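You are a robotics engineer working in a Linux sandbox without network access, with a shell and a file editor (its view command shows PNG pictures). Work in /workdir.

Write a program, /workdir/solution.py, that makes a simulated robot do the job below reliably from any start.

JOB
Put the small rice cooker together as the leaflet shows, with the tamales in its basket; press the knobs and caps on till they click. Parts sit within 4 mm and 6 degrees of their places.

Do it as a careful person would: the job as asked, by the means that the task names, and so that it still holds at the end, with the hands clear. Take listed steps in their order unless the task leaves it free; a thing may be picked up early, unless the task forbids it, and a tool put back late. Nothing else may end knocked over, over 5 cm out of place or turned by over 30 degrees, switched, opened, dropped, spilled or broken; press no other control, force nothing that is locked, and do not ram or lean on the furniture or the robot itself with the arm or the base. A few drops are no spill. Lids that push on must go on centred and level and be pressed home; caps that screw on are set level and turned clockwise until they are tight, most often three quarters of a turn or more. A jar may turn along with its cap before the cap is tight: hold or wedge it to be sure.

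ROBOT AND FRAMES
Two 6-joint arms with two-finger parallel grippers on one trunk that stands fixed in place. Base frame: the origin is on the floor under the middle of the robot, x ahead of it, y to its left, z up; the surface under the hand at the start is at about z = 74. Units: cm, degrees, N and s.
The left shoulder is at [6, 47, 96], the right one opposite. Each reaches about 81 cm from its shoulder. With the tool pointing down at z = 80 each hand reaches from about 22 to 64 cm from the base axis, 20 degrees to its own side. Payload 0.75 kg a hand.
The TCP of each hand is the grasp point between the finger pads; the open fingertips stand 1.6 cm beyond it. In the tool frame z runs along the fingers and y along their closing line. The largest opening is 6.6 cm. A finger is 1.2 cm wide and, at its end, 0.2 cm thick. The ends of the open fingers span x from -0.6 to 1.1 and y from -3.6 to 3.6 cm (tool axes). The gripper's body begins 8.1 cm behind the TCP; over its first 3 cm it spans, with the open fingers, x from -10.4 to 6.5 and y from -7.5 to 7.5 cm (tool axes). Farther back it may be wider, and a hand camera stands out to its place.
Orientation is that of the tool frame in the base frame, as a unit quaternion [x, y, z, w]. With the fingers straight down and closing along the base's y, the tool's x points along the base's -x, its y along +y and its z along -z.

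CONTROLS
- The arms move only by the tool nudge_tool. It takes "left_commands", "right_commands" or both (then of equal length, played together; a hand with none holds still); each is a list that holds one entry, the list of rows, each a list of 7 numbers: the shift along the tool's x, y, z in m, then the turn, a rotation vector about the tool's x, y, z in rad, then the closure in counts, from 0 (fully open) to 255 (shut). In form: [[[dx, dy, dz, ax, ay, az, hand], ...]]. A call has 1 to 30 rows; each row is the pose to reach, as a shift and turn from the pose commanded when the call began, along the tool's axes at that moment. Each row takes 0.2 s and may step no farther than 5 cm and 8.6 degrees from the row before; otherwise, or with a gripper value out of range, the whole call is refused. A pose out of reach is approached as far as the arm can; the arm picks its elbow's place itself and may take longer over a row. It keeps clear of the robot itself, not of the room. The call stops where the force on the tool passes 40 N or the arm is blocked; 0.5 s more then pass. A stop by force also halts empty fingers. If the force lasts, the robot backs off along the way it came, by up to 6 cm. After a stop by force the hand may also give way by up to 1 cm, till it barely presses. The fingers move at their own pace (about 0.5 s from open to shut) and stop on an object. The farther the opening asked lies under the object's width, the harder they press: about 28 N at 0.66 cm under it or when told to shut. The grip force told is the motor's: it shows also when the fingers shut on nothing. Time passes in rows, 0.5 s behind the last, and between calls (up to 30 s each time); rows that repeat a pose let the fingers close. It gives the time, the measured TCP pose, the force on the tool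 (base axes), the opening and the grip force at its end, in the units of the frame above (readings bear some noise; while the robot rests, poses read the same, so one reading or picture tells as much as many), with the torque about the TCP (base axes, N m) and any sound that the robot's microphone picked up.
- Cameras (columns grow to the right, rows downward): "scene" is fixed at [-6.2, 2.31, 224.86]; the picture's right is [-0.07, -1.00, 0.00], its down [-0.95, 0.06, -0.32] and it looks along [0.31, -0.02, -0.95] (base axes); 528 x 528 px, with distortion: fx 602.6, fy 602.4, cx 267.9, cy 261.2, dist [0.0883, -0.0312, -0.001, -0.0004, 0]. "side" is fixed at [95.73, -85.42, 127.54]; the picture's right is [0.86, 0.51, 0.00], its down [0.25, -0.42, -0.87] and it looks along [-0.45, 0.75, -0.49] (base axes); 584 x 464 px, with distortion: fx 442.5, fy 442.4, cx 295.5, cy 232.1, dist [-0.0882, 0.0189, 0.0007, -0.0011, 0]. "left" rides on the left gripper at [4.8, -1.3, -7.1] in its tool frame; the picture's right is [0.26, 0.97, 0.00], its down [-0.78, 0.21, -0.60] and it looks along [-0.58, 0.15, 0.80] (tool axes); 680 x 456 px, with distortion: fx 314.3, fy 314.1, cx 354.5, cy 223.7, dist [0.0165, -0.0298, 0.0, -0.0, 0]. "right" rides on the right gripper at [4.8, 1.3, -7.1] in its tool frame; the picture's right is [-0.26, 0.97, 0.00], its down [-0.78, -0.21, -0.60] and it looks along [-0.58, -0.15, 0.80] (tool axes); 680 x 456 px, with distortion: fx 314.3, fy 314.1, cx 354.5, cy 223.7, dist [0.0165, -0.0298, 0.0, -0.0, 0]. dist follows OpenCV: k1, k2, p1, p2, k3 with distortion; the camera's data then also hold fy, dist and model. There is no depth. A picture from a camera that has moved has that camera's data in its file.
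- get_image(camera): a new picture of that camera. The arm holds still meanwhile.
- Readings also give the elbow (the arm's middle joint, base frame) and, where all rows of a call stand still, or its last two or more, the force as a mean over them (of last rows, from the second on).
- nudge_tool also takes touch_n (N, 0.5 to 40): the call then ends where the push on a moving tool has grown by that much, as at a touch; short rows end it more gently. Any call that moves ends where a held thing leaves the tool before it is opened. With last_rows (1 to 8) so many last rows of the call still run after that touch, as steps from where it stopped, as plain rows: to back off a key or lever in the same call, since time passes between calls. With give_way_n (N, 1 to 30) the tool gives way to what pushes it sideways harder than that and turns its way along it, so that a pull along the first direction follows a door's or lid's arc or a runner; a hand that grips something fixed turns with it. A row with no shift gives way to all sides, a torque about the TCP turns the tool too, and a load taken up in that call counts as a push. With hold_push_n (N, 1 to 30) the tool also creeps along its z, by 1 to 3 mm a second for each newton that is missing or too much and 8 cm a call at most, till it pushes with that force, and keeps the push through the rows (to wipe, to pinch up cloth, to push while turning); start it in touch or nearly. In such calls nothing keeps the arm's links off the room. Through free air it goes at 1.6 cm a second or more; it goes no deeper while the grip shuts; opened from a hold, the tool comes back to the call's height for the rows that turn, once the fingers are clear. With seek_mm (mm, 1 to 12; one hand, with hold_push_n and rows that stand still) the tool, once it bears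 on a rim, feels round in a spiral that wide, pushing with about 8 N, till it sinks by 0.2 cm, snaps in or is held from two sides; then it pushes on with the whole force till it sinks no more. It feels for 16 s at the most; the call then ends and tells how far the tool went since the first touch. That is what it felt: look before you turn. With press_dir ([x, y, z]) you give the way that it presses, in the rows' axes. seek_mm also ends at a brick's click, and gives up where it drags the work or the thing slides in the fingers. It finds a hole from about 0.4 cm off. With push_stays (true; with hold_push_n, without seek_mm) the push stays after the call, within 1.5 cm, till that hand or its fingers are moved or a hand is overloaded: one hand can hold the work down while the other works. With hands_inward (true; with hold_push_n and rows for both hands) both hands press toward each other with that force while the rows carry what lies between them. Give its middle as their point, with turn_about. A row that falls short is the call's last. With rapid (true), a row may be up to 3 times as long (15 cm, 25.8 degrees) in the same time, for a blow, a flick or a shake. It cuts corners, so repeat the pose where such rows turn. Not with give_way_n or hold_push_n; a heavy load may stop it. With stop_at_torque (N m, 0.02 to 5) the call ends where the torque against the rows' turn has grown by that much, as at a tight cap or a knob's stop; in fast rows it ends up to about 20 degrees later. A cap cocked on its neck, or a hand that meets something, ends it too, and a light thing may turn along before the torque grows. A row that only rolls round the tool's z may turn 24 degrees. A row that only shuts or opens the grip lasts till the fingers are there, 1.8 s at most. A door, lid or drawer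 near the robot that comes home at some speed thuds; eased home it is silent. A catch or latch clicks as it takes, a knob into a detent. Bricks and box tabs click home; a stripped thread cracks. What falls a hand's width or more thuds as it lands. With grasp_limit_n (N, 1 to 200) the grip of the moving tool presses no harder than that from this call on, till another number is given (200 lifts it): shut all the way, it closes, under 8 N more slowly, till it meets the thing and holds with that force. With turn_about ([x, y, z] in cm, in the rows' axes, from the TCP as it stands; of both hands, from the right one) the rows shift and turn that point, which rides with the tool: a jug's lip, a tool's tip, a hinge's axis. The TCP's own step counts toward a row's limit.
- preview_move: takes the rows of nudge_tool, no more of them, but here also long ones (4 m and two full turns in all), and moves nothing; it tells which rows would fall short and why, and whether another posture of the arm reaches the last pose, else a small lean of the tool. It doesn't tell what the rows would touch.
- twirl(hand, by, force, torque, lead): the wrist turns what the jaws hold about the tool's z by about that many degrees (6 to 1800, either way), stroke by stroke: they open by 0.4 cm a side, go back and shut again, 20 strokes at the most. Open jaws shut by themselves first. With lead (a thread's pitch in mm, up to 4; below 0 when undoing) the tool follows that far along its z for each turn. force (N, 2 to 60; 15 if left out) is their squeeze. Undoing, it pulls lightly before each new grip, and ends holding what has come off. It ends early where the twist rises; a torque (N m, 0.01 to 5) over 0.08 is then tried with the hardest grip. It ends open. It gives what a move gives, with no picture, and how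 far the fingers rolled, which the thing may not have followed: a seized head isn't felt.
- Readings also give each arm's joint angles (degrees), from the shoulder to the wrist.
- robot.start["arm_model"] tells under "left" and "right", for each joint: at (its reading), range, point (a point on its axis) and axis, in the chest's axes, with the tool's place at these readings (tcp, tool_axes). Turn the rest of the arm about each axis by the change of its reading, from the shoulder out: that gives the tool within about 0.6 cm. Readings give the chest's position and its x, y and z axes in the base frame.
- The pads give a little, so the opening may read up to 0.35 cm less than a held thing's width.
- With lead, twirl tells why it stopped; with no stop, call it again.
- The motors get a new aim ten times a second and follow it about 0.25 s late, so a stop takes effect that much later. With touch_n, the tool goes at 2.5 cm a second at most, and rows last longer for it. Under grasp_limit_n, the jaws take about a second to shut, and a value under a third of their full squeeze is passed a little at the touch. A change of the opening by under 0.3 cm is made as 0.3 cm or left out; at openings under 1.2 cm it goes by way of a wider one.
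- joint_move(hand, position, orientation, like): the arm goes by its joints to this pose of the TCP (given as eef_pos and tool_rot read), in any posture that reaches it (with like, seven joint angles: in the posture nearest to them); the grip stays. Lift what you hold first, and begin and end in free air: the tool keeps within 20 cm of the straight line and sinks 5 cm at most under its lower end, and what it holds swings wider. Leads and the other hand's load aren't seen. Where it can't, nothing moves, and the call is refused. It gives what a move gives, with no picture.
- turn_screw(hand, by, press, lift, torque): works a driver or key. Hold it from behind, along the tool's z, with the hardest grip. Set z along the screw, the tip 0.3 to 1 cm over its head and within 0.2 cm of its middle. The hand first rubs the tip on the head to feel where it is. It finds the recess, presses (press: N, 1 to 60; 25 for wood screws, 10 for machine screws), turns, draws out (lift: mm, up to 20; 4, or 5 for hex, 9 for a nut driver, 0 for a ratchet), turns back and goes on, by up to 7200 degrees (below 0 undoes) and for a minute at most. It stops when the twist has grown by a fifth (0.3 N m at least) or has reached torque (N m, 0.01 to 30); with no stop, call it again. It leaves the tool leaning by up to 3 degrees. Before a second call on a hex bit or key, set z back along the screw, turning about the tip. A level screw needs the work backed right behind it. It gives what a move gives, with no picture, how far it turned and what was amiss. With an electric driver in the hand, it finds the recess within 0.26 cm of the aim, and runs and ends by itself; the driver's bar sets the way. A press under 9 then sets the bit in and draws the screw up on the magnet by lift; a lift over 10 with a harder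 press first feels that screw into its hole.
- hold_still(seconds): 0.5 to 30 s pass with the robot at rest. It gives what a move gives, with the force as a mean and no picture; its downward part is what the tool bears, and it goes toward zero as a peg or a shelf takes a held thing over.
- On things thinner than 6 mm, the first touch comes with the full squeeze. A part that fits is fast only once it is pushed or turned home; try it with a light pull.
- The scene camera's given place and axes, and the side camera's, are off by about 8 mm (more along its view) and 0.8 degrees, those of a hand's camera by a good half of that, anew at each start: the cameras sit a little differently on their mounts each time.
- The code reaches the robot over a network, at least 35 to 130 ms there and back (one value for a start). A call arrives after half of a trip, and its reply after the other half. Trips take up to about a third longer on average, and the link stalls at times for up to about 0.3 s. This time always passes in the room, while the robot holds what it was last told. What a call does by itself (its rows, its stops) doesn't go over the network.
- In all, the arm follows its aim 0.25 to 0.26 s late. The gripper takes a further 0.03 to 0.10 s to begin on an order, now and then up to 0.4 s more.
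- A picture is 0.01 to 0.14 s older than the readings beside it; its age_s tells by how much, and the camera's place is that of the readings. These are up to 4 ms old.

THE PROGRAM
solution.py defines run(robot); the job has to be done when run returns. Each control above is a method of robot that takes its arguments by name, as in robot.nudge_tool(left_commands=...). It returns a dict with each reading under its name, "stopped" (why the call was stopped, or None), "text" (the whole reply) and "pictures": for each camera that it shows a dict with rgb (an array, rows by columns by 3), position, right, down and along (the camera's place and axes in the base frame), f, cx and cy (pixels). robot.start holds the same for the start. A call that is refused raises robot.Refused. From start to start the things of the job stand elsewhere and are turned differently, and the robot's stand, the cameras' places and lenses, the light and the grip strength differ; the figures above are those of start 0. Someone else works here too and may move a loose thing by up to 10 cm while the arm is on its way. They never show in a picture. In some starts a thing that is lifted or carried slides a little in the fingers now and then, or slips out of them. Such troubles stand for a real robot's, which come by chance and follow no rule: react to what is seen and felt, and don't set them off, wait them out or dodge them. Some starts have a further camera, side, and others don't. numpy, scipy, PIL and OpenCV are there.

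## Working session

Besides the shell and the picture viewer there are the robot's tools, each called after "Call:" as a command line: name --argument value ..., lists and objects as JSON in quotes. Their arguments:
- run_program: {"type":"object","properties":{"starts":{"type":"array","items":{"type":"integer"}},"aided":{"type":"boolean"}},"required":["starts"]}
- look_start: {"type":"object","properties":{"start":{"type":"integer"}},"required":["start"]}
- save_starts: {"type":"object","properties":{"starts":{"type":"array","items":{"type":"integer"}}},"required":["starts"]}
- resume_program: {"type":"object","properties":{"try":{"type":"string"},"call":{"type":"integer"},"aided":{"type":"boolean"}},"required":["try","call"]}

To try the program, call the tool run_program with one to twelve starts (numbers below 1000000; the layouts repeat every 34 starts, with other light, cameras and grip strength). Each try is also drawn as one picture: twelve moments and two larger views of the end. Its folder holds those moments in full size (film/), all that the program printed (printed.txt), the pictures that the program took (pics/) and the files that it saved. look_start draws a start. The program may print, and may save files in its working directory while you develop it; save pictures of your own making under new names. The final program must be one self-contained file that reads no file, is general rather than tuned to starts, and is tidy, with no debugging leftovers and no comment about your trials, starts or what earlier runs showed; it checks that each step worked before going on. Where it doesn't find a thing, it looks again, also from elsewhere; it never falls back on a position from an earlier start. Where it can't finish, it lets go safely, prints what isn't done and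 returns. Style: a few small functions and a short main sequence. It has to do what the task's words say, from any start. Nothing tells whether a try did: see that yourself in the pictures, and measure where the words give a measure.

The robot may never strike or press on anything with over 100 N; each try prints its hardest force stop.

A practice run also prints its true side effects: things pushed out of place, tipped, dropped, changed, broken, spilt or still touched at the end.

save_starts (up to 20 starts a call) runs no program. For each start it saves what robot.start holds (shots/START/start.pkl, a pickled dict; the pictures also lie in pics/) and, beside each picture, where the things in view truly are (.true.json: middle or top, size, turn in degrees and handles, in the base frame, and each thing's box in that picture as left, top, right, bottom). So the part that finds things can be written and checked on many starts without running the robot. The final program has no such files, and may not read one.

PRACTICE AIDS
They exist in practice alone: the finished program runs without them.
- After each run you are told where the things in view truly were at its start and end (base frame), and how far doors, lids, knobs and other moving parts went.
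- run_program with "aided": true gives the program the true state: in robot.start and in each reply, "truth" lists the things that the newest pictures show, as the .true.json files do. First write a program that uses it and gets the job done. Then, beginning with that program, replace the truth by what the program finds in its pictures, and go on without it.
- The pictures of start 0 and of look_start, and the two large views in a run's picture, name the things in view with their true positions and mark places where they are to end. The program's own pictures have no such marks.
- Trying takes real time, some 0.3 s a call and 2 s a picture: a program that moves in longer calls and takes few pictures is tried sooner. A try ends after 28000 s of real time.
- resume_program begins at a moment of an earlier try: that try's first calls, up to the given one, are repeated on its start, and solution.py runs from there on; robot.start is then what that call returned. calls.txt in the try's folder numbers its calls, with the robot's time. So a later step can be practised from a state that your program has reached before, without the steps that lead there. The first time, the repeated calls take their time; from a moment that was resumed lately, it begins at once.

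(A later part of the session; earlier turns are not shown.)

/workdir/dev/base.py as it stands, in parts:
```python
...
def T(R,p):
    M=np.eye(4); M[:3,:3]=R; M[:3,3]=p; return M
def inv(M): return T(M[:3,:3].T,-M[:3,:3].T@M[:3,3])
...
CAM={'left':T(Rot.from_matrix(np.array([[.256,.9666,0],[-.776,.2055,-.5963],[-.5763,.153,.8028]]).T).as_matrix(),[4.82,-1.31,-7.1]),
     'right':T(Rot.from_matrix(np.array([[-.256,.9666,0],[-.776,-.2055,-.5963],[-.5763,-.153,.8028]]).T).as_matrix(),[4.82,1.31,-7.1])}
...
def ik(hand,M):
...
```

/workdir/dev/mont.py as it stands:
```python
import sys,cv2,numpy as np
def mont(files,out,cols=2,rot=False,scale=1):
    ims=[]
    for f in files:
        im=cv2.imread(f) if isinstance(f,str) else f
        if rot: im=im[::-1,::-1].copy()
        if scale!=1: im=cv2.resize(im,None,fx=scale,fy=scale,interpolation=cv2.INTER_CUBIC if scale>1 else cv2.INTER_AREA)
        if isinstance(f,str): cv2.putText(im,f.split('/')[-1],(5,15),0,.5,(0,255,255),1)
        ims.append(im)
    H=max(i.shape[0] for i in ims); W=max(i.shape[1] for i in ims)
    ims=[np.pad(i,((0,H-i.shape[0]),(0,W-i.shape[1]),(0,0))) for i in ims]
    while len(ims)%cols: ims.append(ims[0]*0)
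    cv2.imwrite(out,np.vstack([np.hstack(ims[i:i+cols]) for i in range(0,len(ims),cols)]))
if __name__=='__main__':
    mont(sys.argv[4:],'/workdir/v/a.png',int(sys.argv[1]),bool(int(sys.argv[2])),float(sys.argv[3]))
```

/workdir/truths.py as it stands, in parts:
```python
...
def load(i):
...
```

Call:
run_program --starts '[0,1,3]' --aided true

```text
start 0: the program ran to its end; ended at 170 s after 147 calls; force stops 0; side effects: none; picture: runs/006_start0/film.png
truly, at the start (base frame, cm): small cooker body middle [49.1, -0.1, 79.7], turned -90.0 degrees; small inner pot middle [55.4, 22.0, 79.1], turned -90.0 degrees; steamer basket middle [60.3, -22.9, 76.9], turned 95.0 degrees; tamale middle [30.8, 21.5, 75.5], turned -170.0 degrees; tamale middle [53.5, 47.7, 75.4], turned 60.0 degrees; tamale middle [42.1, 26.2, 75.5], turned -180.0 degrees; inner lid middle [36.1, -39.0, 77.0], turned 38.0 degrees; outer lid middle [35.6, 39.6, 76.3], turned 6.0 degrees; float valve middle [64.6, 36.8, 75.3], turned -113.0 degrees; drip cup middle [31.8, -23.0, 76.8], turned 86.0 degrees; paddle holder middle [41.5, -22.2, 77.4], turned -91.0 degrees; rice paddle middle [62.3, -42.9, 82.9], turned -174.0 degrees; lid knob middle [52.7, 37.7, 75.5], turned -125.0 degrees; vent cap middle [57.2, -55.6, 74.8], turned 123.0 degrees; timer knob middle [32.4, 4.5, 74.9], turned 115.0 degrees; button cap middle [60.4, 32.3, 75.2], turned -88.0 degrees
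truly, at the end (base frame, cm): small cooker body middle [49.1, -0.1, 79.7], turned -90.0 degrees; small inner pot middle [55.4, 22.0, 79.1], turned -90.0 degrees; steamer basket middle [60.3, -22.9, 76.9], turned 95.0 degrees; tamale middle [30.8, 21.5, 75.5], turned -170.0 degrees; tamale middle [53.5, 47.7, 75.4], turned 60.0 degrees; tamale middle [42.1, 26.2, 75.5], turned -180.0 degrees; inner lid middle [36.1, -39.0, 77.0], turned 38.0 degrees; outer lid middle [35.6, 39.6, 76.3], turned 6.0 degrees; float valve middle [64.6, 36.8, 75.3], turned -113.0 degrees; drip cup middle [31.8, -23.0, 76.8], turned 86.0 degrees; paddle holder middle [41.5, -22.2, 77.4], turned -91.0 degrees; rice paddle middle [62.3, -42.9, 82.9], turned -174.0 degrees; lid knob middle [52.7, 37.7, 75.5], turned -125.0 degrees; vent cap middle [57.2, -55.6, 74.8], turned 123.0 degrees; timer knob middle [32.4, 4.5, 74.9], turned 115.0 degrees; button cap middle [60.4, 32.3, 75.2], turned -88.0 degrees
None [7.13, 19.28, 103.76]
None [7.04, -19.14, 103.95]
[{'name': 'small cooker body', 'centre': [49.1, -0.1, 79.7], 'size': [23.1, 24.6, 11.5], 'yaw': -90.0, 'tilt': 0, 'foot_top_z': [74.0, 85.5]}, {'name': 'small inner pot', 'centre': [55.4, 22.0, 79.1],
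254.0188386440277

start 1: the program ran to its end; ended at 170 s after 147 calls; force stops 0; side effects: none; picture: runs/006_start1/film.png
truly, at the start (base frame, cm): small cooker body middle [47.4, -1.9, 79.7], turned -90.0 degrees; small inner pot middle [55.4, 22.0, 79.1], turned -90.0 degrees; steamer basket middle [55.2, -26.2, 76.9], turned -90.0 degrees; tamale middle [30.7, 13.7, 75.5], turned 179.0 degrees; tamale middle [38.2, 18.5, 75.5], turned -90.0 degrees; tamale middle [43.3, 18.5, 75.5], turned -90.0 degrees; inner lid middle [35.5, -40.8, 77.0], turned 167.0 degrees; outer lid middle [37.1, 35.9, 76.4], turned -177.0 degrees; float valve middle [49.0, 11.8, 75.3], turned -90.0 degrees; drip cup middle [52.5, -40.3, 76.8], turned 113.0 degrees; paddle holder middle [30.1, -9.2, 77.0], turned -63.0 degrees; rice paddle middle [66.7, -40.3, 82.5], turned -9.0 degrees; lid knob middle [50.2, 44.0, 75.5], turned 83.0 degrees; vent cap middle [61.9, -51.0, 74.8], turned 99.0 degrees; timer knob middle [37.3, -26.7, 75.3], turned -95.0 degrees; button cap middle [62.3, 53.5, 74.8], turned -91.0 degrees
truly, at the end (base frame, cm): small cooker body middle [47.4, -1.9, 79.7], turned -90.0 degrees; small inner pot middle [55.4, 22.0, 79.1], turned -90.0 degrees; steamer basket middle [55.2, -26.2, 76.9], turned -90.0 degrees; tamale middle [30.7, 13.7, 75.5], turned 179.0 degrees; tamale middle [38.2, 18.5, 75.5], turned -90.0 degrees; tamale middle [43.3, 18.5, 75.5], turned -90.0 degrees; inner lid middle [35.5, -40.8, 77.0], turned 167.0 degrees; outer lid middle [37.1, 35.9, 76.4], turned -177.0 degrees; float valve middle [49.0, 11.8, 75.3], turned -90.0 degrees; drip cup middle [52.5, -40.3, 76.8], turned 113.0 degrees; paddle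 holder middle [30.1, -9.2, 77.0], turned -63.0 degrees; rice paddle middle [66.7, -40.3, 82.5], turned -9.0 degrees; lid knob middle [50.2, 44.0, 75.5], turned 83.0 degrees; vent cap middle [61.9, -51.0, 74.8], turned 99.0 degrees; timer knob middle [37.3, -26.7, 75.3], turned -95.0 degrees; button cap middle [62.3, 53.5, 74.8], turned -91.0 degrees
None [7.04, 19.12, 103.73]
None [6.91, -19.26, 103.72]
[{'name': 'small cooker body', 'centre': [47.4, -1.9, 79.7], 'size': [23.1, 24.6, 11.5], 'yaw': -90.0, 'tilt': 0, 'foot_top_z': [74.0, 85.5]}, {'name': 'small inner pot', 'centre': [55.4, 22.0, 79.1],
256.3466114997864

start 3: the program ran to its end; ended at 176 s after 147 calls; force stops 0; side effects: none; picture: runs/006_start3/film.png
truly, at the start (base frame, cm): small cooker body middle [53.0, 3.3, 79.7], turned -89.0 degrees; small inner pot middle [61.6, 26.6, 79.1], turned -86.0 degrees; steamer basket middle [60.2, -21.2, 76.9], turned -90.0 degrees; tamale middle [39.6, 21.6, 75.5], turned -86.0 degrees; tamale middle [44.7, 21.9, 75.5], turned -86.0 degrees; tamale middle [49.8, 22.2, 75.5], turned -86.0 degrees; inner lid middle [43.0, -43.3, 77.0], turned 160.0 degrees; outer lid middle [45.3, 38.9, 76.4], turned -86.0 degrees; float valve middle [42.1, 55.5, 75.3], turned 54.0 degrees; drip cup middle [37.5, -18.5, 76.8], turned -136.0 degrees; paddle holder middle [45.8, -17.5, 77.4], turned -90.0 degrees; rice paddle middle [76.2, -40.1, 82.5], turned 160.0 degrees; lid knob middle [61.6, 43.8, 75.5], turned 89.0 degrees; vent cap middle [63.3, -48.7, 74.8], turned -131.0 degrees; timer knob middle [36.2, -5.7, 74.9], turned 125.0 degrees; button cap middle [68.7, 38.4, 75.2], turned 32.0 degrees
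truly, at the end (base frame, cm): small cooker body middle [53.0, 3.3, 79.7], turned -89.0 degrees; small inner pot middle [61.6, 26.6, 79.1], turned -86.0 degrees; steamer basket middle [60.2, -21.2, 76.9], turned -90.0 degrees; tamale middle [39.6, 21.6, 75.5], turned -86.0 degrees; tamale middle [44.7, 21.9, 75.5], turned -86.0 degrees; tamale middle [49.8, 22.2, 75.5], turned -86.0 degrees; inner lid middle [43.0, -43.3, 77.0], turned 160.0 degrees; outer lid middle [45.3, 38.9, 76.4], turned -86.0 degrees; float valve middle [42.1, 55.5, 75.3], turned 54.0 degrees; drip cup middle [37.5, -18.5, 76.8], turned -136.0 degrees; paddle holder middle [45.8, -17.5, 77.4], turned -90.0 degrees; rice paddle middle [76.2, -40.1, 82.5], turned 160.0 degrees; lid knob middle [61.6, 43.8, 75.5], turned 89.0 degrees; vent cap middle [63.3, -48.7, 74.8], turned -131.0 degrees; timer knob middle [36.2, -5.7, 74.9], turned 125.0 degrees; button cap middle [68.7, 38.4, 75.2], turned 32.0 degrees
None [7.15, 19.27, 103.74]
None [7.18, -18.95, 103.78]
[{'name': 'small cooker body', 'centre': [53.0, 3.3, 79.7], 'size': [23.1, 24.6, 11.5], 'yaw': -89.0, 'tilt': 0, 'foot_top_z': [74.0, 85.5]}, {'name': 'small inner pot', 'centre': [61.6, 26.6, 79.1], 
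257.2414560317993
```

```bash
ls /workdir/runs
```

```text
003_start14
004_start0
005_start0
006_start0
006_start1
006_start3
```

```bash
cd /workdir; cat > dev/an1.py <<'E'
from base import *
np.set_printoptions(precision=2,suppress=True,linewidth=200)
for st in (0,1):
  log,mv=pickle.load(open(f'../runs/006_start{st}/log.pkl','rb'))
  for h in (['left'] if st==0 else ['right']):
    prev=None
    for name,cmd,o in mv:
        if prev is not None and np.allclose(prev,cmd[h]): continue
        prev=cmd[h]
        M=T(Rot.from_quat(o[h+'_tool_rot']).as_matrix(),o[h+'_eef_pos'])
        qc=ik(h,cmd[h])[0]; qm=ik(h,M)[0]
        if st==0 or abs(cmd[h][0,3]-47)>6: print(h[0],qc.round(1),qm-qc,M[:3,3]-cmd[h][:3,3],o[h+'_contact_force'])
E
cd dev; python3 an1.py | head -62; cd ..; python3 -c "
import pickle,sys
sys.path.insert(0,'dev')
from mont import mont
log,mv=pickle.load(open('runs/006_start0/log.pkl','rb'))
f=[l for l in log if l['tag']=='finger']
print([l['read'][l['cam']+'_opening'] for l in f])
mont([l['pic']['rgb'][:,:,::-1] for l in f[:4]]+[f[4]['pic']['rgb'][:,:,::-1],log[0]['pic']['rgb'][:456,:,::-1]],'v/a.png',3,False,.8)
"
```

```text
l [-45.    2.1  89.    0.   88.9  -0. ] [ 0.08  1.77 -0.36 -0.02 -0.17 -0.51] [ 0.37 -0.32 -0.78] [5.2, -5.0, 1.5]
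l [-88.   -3.5  98.4  -0.   85.2   0. ] [ 0.28 -0.16  0.61  0.01  0.03  0.01] [ 0.13  0.28 -0.24] [0.0, 2.8, 0.4]
l [-46.3   2.5  93.    0.2  74.5  -1.3] [-0.15 -0.04  0.85  0.01  0.39  0.16] [-0.39  0.29 -0.49] [-5.4, 4.6, -3.1]
l [-35.1  28.9  80.7 -27.4  46.1  52.1] [-0.19  0.18  0.83  0.27  0.   -0.12] [-0.41  0.16 -0.73] [-5.1, 3.2, 0.8]
l [-26.9  49.3  41.9  -0.1  87.5   6.5] [-0.03  0.37  0.81 -0.15 -0.17  0.3 ] [-0.26  0.04 -0.77] [-7.9, 3.4, -1.2]
l [-39.8  44.4  51.8 -13.7  67.4  40.8] [ 0.11  2.31  0.55  0.37 -0.25 -0.35] [ 0.01  0.29 -2.63] [9.9, -7.6, 1.6]
l [-17.8  -5.1 106.7   0.2  77.7 -15.7] [-0.28  1.48 -0.03 -0.1  -0.28 -0.07] [ 0.16 -0.23 -0.68] [6.9, -1.8, 1.2]
l [-34.   19.6  90.4 -28.2  43.4  50.5] [ 0.09  0.26  0.78  0.34  0.28 -0.11] [-0.31  0.34 -0.8 ] [-5.6, 5.9, 0.0]
l [-28.7  46.5  36.3   0.3  96.1 -17.2] [-0.14  0.56  0.45 -0.08  0.05  0.22] [-0.16 -0.08 -0.75] [-13.2, 7.1, -4.5]
l [-28.6  42.1  43.6   0.6  91.3 -11.1] [-0.12  2.51  0.16 -0.14  0.07 -0.05] [ 0.   -0.18 -2.34] [10.5, -6.6, 2.0]
l [  5.3 -13.6 125.3 -14.7  59.7  60.4] [-0.29  0.91 -0.08  0.47 -0.13 -0.5 ] [ 0.04  0.02 -0.36] [7.1, -0.7, -1.4]
l [-32.4  18.9  78.1   4.9  66.8 -17.1] [ 0.19  0.26  0.77 -0.26 -0.01  0.23] [-0.2   0.21 -0.68] [-2.4, 2.5, 0.5]
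l [-51.   29.9  81.4   8.   37.5 -14.3] [ 0.1   0.24  0.88  0.18  0.36 -0.1 ] [-0.24  0.51 -0.86] [-5.2, 6.1, -0.6]
l [-24.6   4.1 107.9  -6.   36.8  10.7] [-0.12  1.56  0.16  0.   -0.3   0.05] [ 0.02 -0.09 -1.15] [6.1, -3.7, -1.2]
l [-52.5  21.6  95.4  14.8  26.5 -21.8] [ 0.11  0.19  0.71 -0.12  0.42 -0.04] [-0.21  0.46 -0.72] [-4.0, 5.8, -0.4]
l [-50.3  48.9  45.2   4.4  69.6 -15.1] [-0.22  0.52  0.62  0.25  0.03 -0.41] [-0.27  0.1  -0.91] [-8.6, 9.8, -2.6]
l [-61.7  30.3  70.8  21.4  58.2 -48.4] [ 0.18  2.42 -0.05 -0.11  0.36  0.35] [ 0.12  0.11 -2.22] [5.9, -9.3, 1.5]
l [-46.7  34.6  68.7   1.9  36.8  -2.8] [-0.12  0.24  1.07  0.2   0.38  0.07] [-0.41  0.32 -1.11] [-6.3, 5.8, -0.3]
l [-46.2  34.1  69.2   2.9  37.8  -1.8] [-0.11  0.82  0.37 -0.35 -0.37  0.25] [-0.15 -0.13 -1.04] [1.1, -1.1, 1.3]
l [-45.7  33.6  69.7   3.9  38.8  -0.8] [-0.32  1.32 -0.02  0.33  0.   -0.82] [-0.14 -0.22 -1.33] [2.5, -3.7, 1.4]
l [-45.2  33.1  70.2   4.9  39.8   0.2] [-0.11  1.84 -0.   -0.19 -0.3   0.05] [-0.01 -0.22 -1.8 ] [5.4, -5.6, 0.8]
l [-44.7  32.6  70.7   5.9  40.8   1.2] [-0.02  2.3   0.17 -0.53 -0.38  0.27] [-0.04 -0.18 -2.36] [6.8, -6.5, -0.4]
l [-44.2  32.1  71.2   6.9  41.8   2.2] [-0.14  2.4   0.29 -0.4  -0.35  0.2 ] [-0.14 -0.2  -2.54] [8.4, -8.7, -1.9]
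l [-43.7  31.6  71.7   7.9  42.8   3.2] [-0.16  2.48 -0.06 -0.25  0.01 -0.31] [-0.08 -0.22 -2.41] [7.5, -6.8, -1.4]
l [-44.2  32.1  71.2   6.9  41.8   2.2] [0.14 1.9  0.63 0.15 0.15 0.32] [-0.06  0.31 -2.35] [3.5, -3.8, -0.8]
l [-44.7  32.6  70.7   5.9  40.8   1.2] [0.15 1.48 0.46 0.06 0.79 0.35] [-0.14  0.39 -1.95] [-4.1, 3.3, -2.2]
l [-45.2  33.1  70.2   4.9  39.8   0.2] [0.25 0.93 0.94 0.08 0.19 0.22] [-0.1   0.48 -1.64] [-4.2, 4.5, -0.9]
l [-45.7  33.6  69.7   3.9  38.8  -0.8] [0.23 0.47 0.6  0.26 0.74 0.02] [-0.09  0.52 -1.06] [-6.5, 7.0, -0.7]
l [-46.2  34.1  69.2   2.9  37.8  -1.8] [0.11 0.24 1.01 0.24 0.23 0.31] [-0.2   0.44 -1.03] [-6.6, 7.3, -0.3]
l [-46.7  34.6  68.7   1.9  36.8  -2.8] [0.09 0.3  0.81 0.19 0.61 0.18] [-0.22  0.44 -1.03] [-6.6, 7.7, -0.4]
l [-47.2  35.1  68.2   0.9  35.8  -3.8] [0.11 0.36 0.64 0.18 0.79 0.11] [-0.18  0.44 -1.02] [-5.8, 6.4, -0.5]
l [-47.7  35.6  67.7  -0.1  34.8  -4.8] [ 0.08  0.3   0.8   0.24  0.58 -0.15] [-0.2   0.42 -1.03] [-6.1, 7.3, -0.2]
l [-48.2  36.1  67.2  -1.1  33.8  -5.8] [-0.01  0.3   0.96  0.59  0.29 -0.26] [-0.21  0.39 -1.1 ] [-6.4, 7.0, -0.6]
l [-48.7  36.6  66.7  -2.1  32.8  -6.8] [ 0.15  0.29  0.93  0.29  0.36 -0.09] [-0.13  0.46 -1.09] [-5.6, 6.9, -1.5]
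l [-49.2  37.1  66.2  -3.1  31.8  -7.8] [ 0.17  0.46  0.61 -0.09  0.61  0.28] [-0.11  0.37 -1.1 ] [-4.9, 7.5, -0.1]
l [-49.7  37.6  65.7  -4.1  30.8  -8.8] [ 0.17  0.41  0.66 -0.02  0.59  0.12] [-0.11  0.39 -1.09] [-5.4, 8.6, -1.1]
l [-49.2  37.1  66.2  -3.1  31.8  -7.8] [-0.17  0.92  0.25 -0.29 -0.23 -0.17] [-0.17 -0.16 -1.13] [2.6, -3.5, 1.2]
l [-48.7  36.6  66.7  -2.1  32.8  -6.8] [-0.15  1.36  0.27 -0.3  -0.38  0.09] [-0.13 -0.18 -1.56] [2.9, -3.8, 0.7]
l [-48.2  36.1  67.2  -1.1  33.8  -5.8] [-0.12  1.9  -0.05 -0.39  0.01  0.2 ] [-0.09 -0.2  -1.99] [4.8, -6.2, 0.1]
l [-47.7  35.6  67.7  -0.1  34.8  -4.8] [-0.23  2.39  0.45 -0.27 -0.59 -0.12] [-0.18 -0.24 -2.71] [7.6, -8.0, -0.6]
l [-47.2  35.1  68.2   0.9  35.8  -3.8] [-0.17  2.65  0.07 -0.35  0.02  0.11] [-0.15 -0.2  -2.83] [6.5, -7.0, -2.4]
l [-46.7  34.6  68.7   1.9  36.8  -2.8] [-0.1   2.61 -0.13 -0.43  0.03  0.19] [-0.06 -0.22 -2.63] [6.6, -8.8, -1.2]
l [ -42.     2.   118.2 -171.5   20.4  172.5] [  -2.83   12.16  -15.39  167.5   -19.26 -168.44] [ 2.77 -4.59 -5.38] [6.7, -5.9, -0.5]
l [-46.3   2.5  93.    0.2  74.5  -1.3] [ -1.11  18.53 -21.67  -0.54  19.19  -1.36] [ 2.2  -3.66 -0.56] [-4.8, 5.1, -3.7]
l [-88.   -3.5  98.4  -0.   85.2   0. ] [  9.76  18.14 -23.12  -8.56  20.12   7.98] [ 2.84 -4.4   2.58] [-0.6, 1.5, -4.7]
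r [52.3 30.  59.2  0.  91.6 52.2] [ 0.   -0.03  0.03  0.    0.    0.  ] [-0.01 -0.01  0.01] [-2.6, -1.6, -1.1]
r [45.   2.1 89.  -0.  88.9  0. ] [ 0.03  1.77 -0.21  0.03  0.3   0.37] [ 0.17  0.21 -0.85] [5.3, 3.9, 2.4]
r [88.  -3.5 98.4  0.  85.2 -0. ] [ 0.24  0.24  0.31 -0.1   0.49  0.19] [-0.09 -0.26 -0.28] [0.7, -3.8, -1.6]
r [46.3  2.5 93.  -0.2 74.5  1.3] [ 0.08  0.19  0.43  0.1   0.54 -0.24] [-0.29 -0.18 -0.39] [-4.2, -4.1, -2.3]
r [55.  20.6 79.9 -9.5 56.  22.5] [-0.26  0.05  0.59  0.25  0.52 -0.34] [-0.11 -0.44 -0.5 ] [-3.2, -6.4, -1.2]
r [  5.7 -19.5 123.2   4.6  65.  -22. ] [ 0.25  1.14 -0.03 -0.13 -0.3   0.22] [ 0.14  0.07 -0.42] [5.9, 1.7, -0.2]
r [ 26.2 -11.5 113.7  -6.3  72.   47.2] [-0.32  0.04  0.88  0.38 -0.34 -0.35] [-0.26 -0.14 -0.5 ] [-4.4, -2.6, -3.8]
r [52.9 20.6 85.5 -8.3 46.9 17.2] [-0.07  0.04  1.24 -0.19 -0.52  0.52] [-0.17 -0.38 -0.76] [-3.8, -6.0, -2.0]
r [ 18.9 -10.8 116.3  -2.8  68.3  23.6] [-0.07  1.65 -0.27 -0.08 -0.27  0.08] [ 0.28  0.04 -0.58] [6.1, 3.3, -0.5]
r [ 29.9 -13.5 115.6  -8.7  71.3  52.5] [-0.32  1.56 -0.15 -0.03 -0.37 -0.44] [ 0.31  0.01 -0.57] [5.5, 3.3, 1.5]
r [ 57.8  28.7  69.9 -13.6  62.3  36.4] [-0.19 -0.08  1.21  0.13 -0.13 -0.01] [-0.15 -0.46 -0.69] [-5.3, -7.1, -1.7]
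r [ 58.7  21.4  95.7 -30.2  32.5  48. ] [ 0.09  2.04  0.15 -0.04  0.01  0.29] [-0.13 -0.09 -1.82] [4.1, 7.6, -2.2]
r [ 43.1  21.4  84.4   9.   48.  -19.2] [ 0.14  0.57  1.07 -0.24 -0.1   0.41] [-0.36 -0.27 -1.18] [-6.0, -3.9, -2.5]
r [  42.     2.   118.2  171.5   20.4 -172.5] [ 0.06  1.93  0.06 -0.28  0.05  0.17] [ 0.21  0.3  -1.61] [5.5, 4.4, -0.2]
r [46.3  2.5 93.  -0.2 74.5  1.3] [  -3.58   -3.34   24.25  151.89  -70.95 -153.68] [8.5  5.81 1.36] [1.9, -1.8, -3.4]
r [88.  -3.5 98.4  0.  85.2 -0. ] [ -2.55  12.94  26.46 -97.26 -51.39  79.94] [13.15 10.38 -9.35] [1.3, -5.9, 0.8]
[6.59, 4.51, 2.51, 0.0, 6.59, 4.51, 2.51, 0.0]
```

View /workdir/v/a.png

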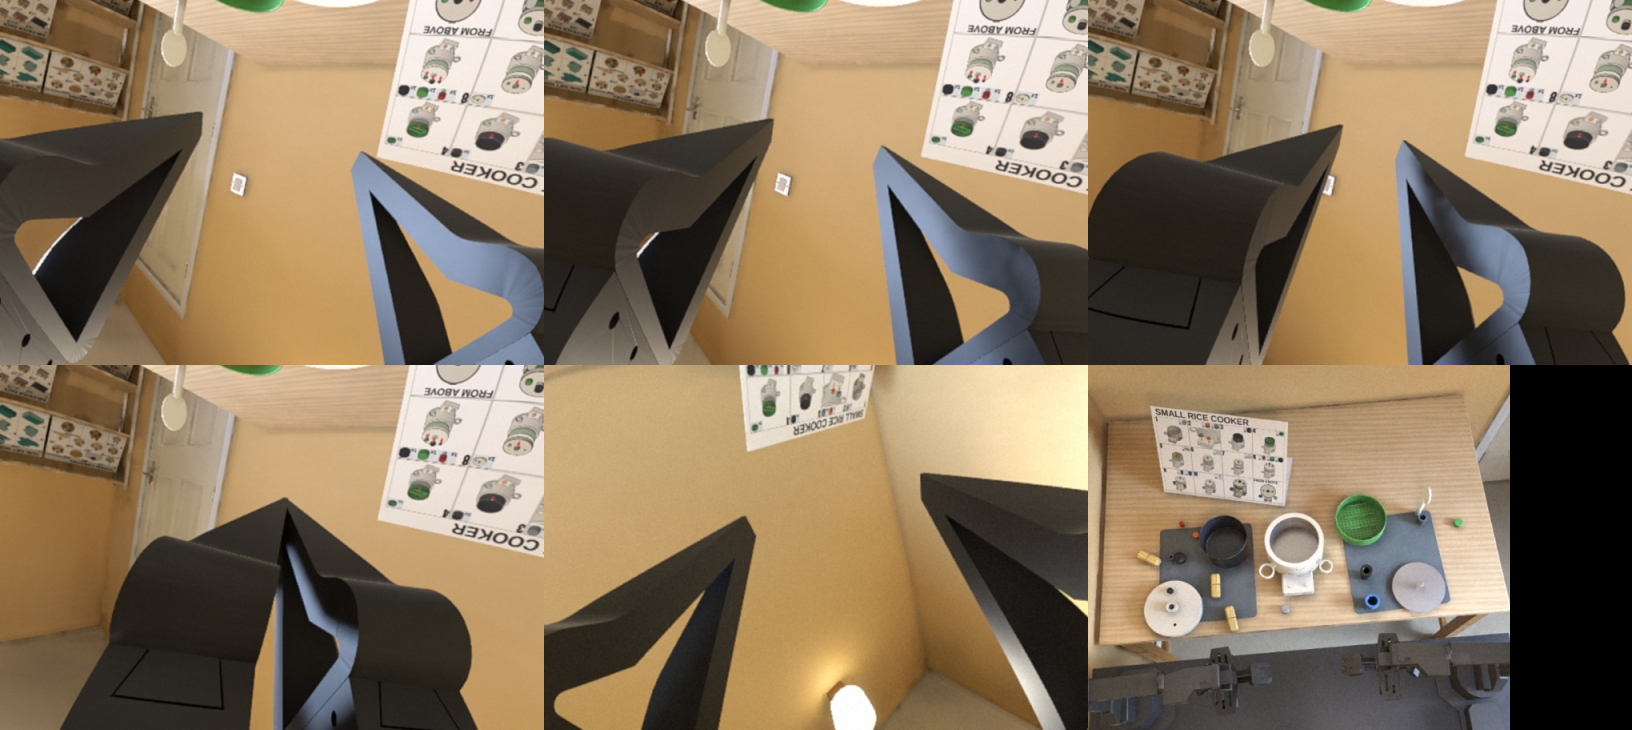

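```bash
cd /workdir; cat > dev/grid.py <<'E'
import cv2,numpy as np
def grid(im,x0,y0,x1,y1,s=2,step=50,gamma=1):
    im=(255*(im[y0:y1,x0:x1]/255.)**gamma).astype(np.uint8)
    im=cv2.resize(im,None,fx=s,fy=s,interpolation=cv2.INTER_CUBIC)
    for x in range((x0//step+1)*step,x1,step):
        X=int((x-x0+.5)*s); cv2.line(im,(X,0),(X,8),(0,255,255)); cv2.putText(im,str(x),(X-10,20),0,.4,(0,255,255))
        for y in range((y0//step+1)*step,y1,step): cv2.circle(im,(X,int((y-y0+.5)*s)),1,(255,0,255),-1)
    for y in range((y0//step+1)*step,y1,step):
        Y=int((y-y0+.5)*s); cv2.line(im,(0,Y),(8,Y),(0,255,255)); cv2.putText(im,str(y),(10,Y+4),0,.4,(0,255,255))
    return im
E
python3 -c "
import pickle,sys
sys.path.insert(0,'dev')
from mont import mont
from grid import grid
log,mv=pickle.load(open('runs/006_start0/log.pkl','rb'))
f=[l for l in log if l['tag']=='finger']
mont([grid(f[i]['pic']['rgb'][:,:,::-1],0,100,680,456,1.3,50,.55) for i in (0,1,2,3)],'v/a.png',2)
"
```

```text
(no output)
```

View /workdir/v/a.png

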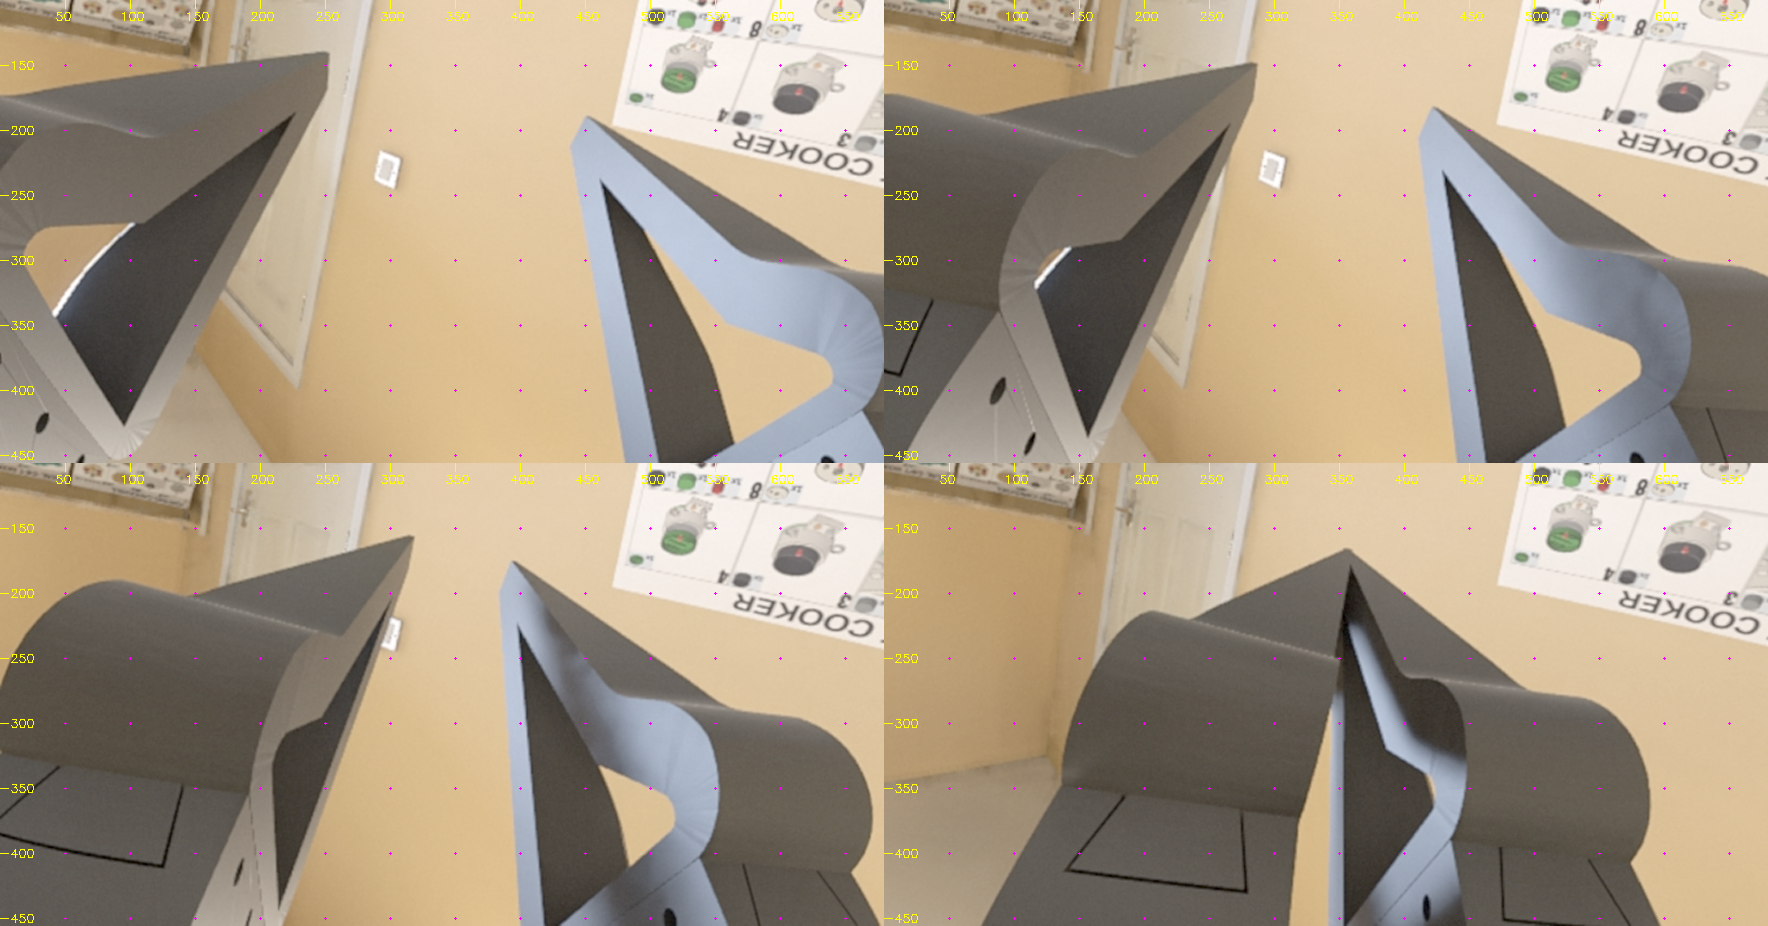

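```bash
cd /workdir; cat > dev/an2.py <<'E'
from base import *
from scipy.optimize import least_squares
O=[6.59,4.51,2.51,0]
D={'tip+':([(251.5,140.8),(286,149),(317.7,157),(358.5,166)],[(451.5,190),(423,182),(394.6,175.4),(358,166)]),
'tip-':([(251.5,167.7),(283.8,177),(314,184),None],[(439,214),(411.5,207.7),(384.6,200.8),None]),
'apex':([(227,187),(265,195),None,None],[(461.5,238.5),(430,231),(398.5,224.6),None]),
'kneeI':([(123,205),(194.6,221),(263,234),(350,251)],[(577,298),(528,288),(475,278),(403,265)]),
'kneeO':([None,(81.5,188.5),(146,202),(234,220)],[(638,305),(601,294),(564,288),(497,275)]),
'wcorner':([(95,427),(157,436),(215,445),None],[None]*4),
'baseI':([None,(89,338),(192,353),(318,373)],[(663,415),(603,413),(539,403),(437,390)]),
'baseO':([None,None,(0,322),(137,348)],[None,None,(654,416),(575,408)]),
'win2':([(112,270),(181,284),(248,295),None],[(558,348),(511,340),(461,332),(387,320)]),
}
K=np.array([[314.3,0,354.5],[0,314.1,223.7],[0,0,1]]);dist=np.array([0.0165,-0.0298,0,0,0])
def res(x):
    C=CAM['left'].copy(); C[1,3]+=x[0]; C[:3,:3]=Rot.from_rotvec([x[1],0,x[2]]).as_matrix()@C[:3,:3]; Ci=inv(C); r=[]
    for i,(k,(a,b)) in enumerate(D.items()):
        p=x[3+3*i:6+3*i]
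        for s,l in ((-1,a),(1,b)):
            for o,uv in zip(O,l):
                if uv is None: continue
                P=Ci[:3,:3]@[p[0],s*(p[1]+o/2),p[2]]+Ci[:3,3]
                r+=list(cv2.projectPoints(P[None],np.zeros(3),np.zeros(3),K,dist)[0].ravel()-uv)
    return np.array(r)
s=least_squares(res,np.zeros(3+3*len(D)),loss='soft_l1')
print(s.x[0],np.degrees(s.x[1:3]),np.abs(s.fun).mean())
for i,k in enumerate(D): print(k,s.x[3+3*i:6+3*i].round(2))
E
cd dev; python3 an2.py; cd ..; python3 -c "
import pickle,sys,numpy as np,cv2
sys.path.insert(0,'dev')
from mont import mont
ims=[]
for h in ('left','right'):
    a=np.array([pickle.load(open(f'shots/{i}/start.pkl','rb'))['pictures'][h]['rgb'] for i in range(34)])
    ims.append((a.max(3)<75).mean(0))
mont([(255*np.dstack([i]*3)).astype(np.uint8) for i in ims],'v/a.png',2)
"
```

```text
0.16660539462266316 [0.54668412 0.05232329] 0.9912254390164928
tip+ [0.47 0.01 2.08]
tip- [-0.49 -0.04  2.01]
apex [-0.22  0.19  0.36]
kneeI [ 1.59  0.49 -3.37]
kneeO [ 1.49  2.31 -3.06]
wcorner [-2.08  0.65 -4.97]
baseI [ 1.53  0.72 -5.33]
baseO [ 1.56  2.51 -5.36]
win2 [ 0.62  0.56 -3.76]
```

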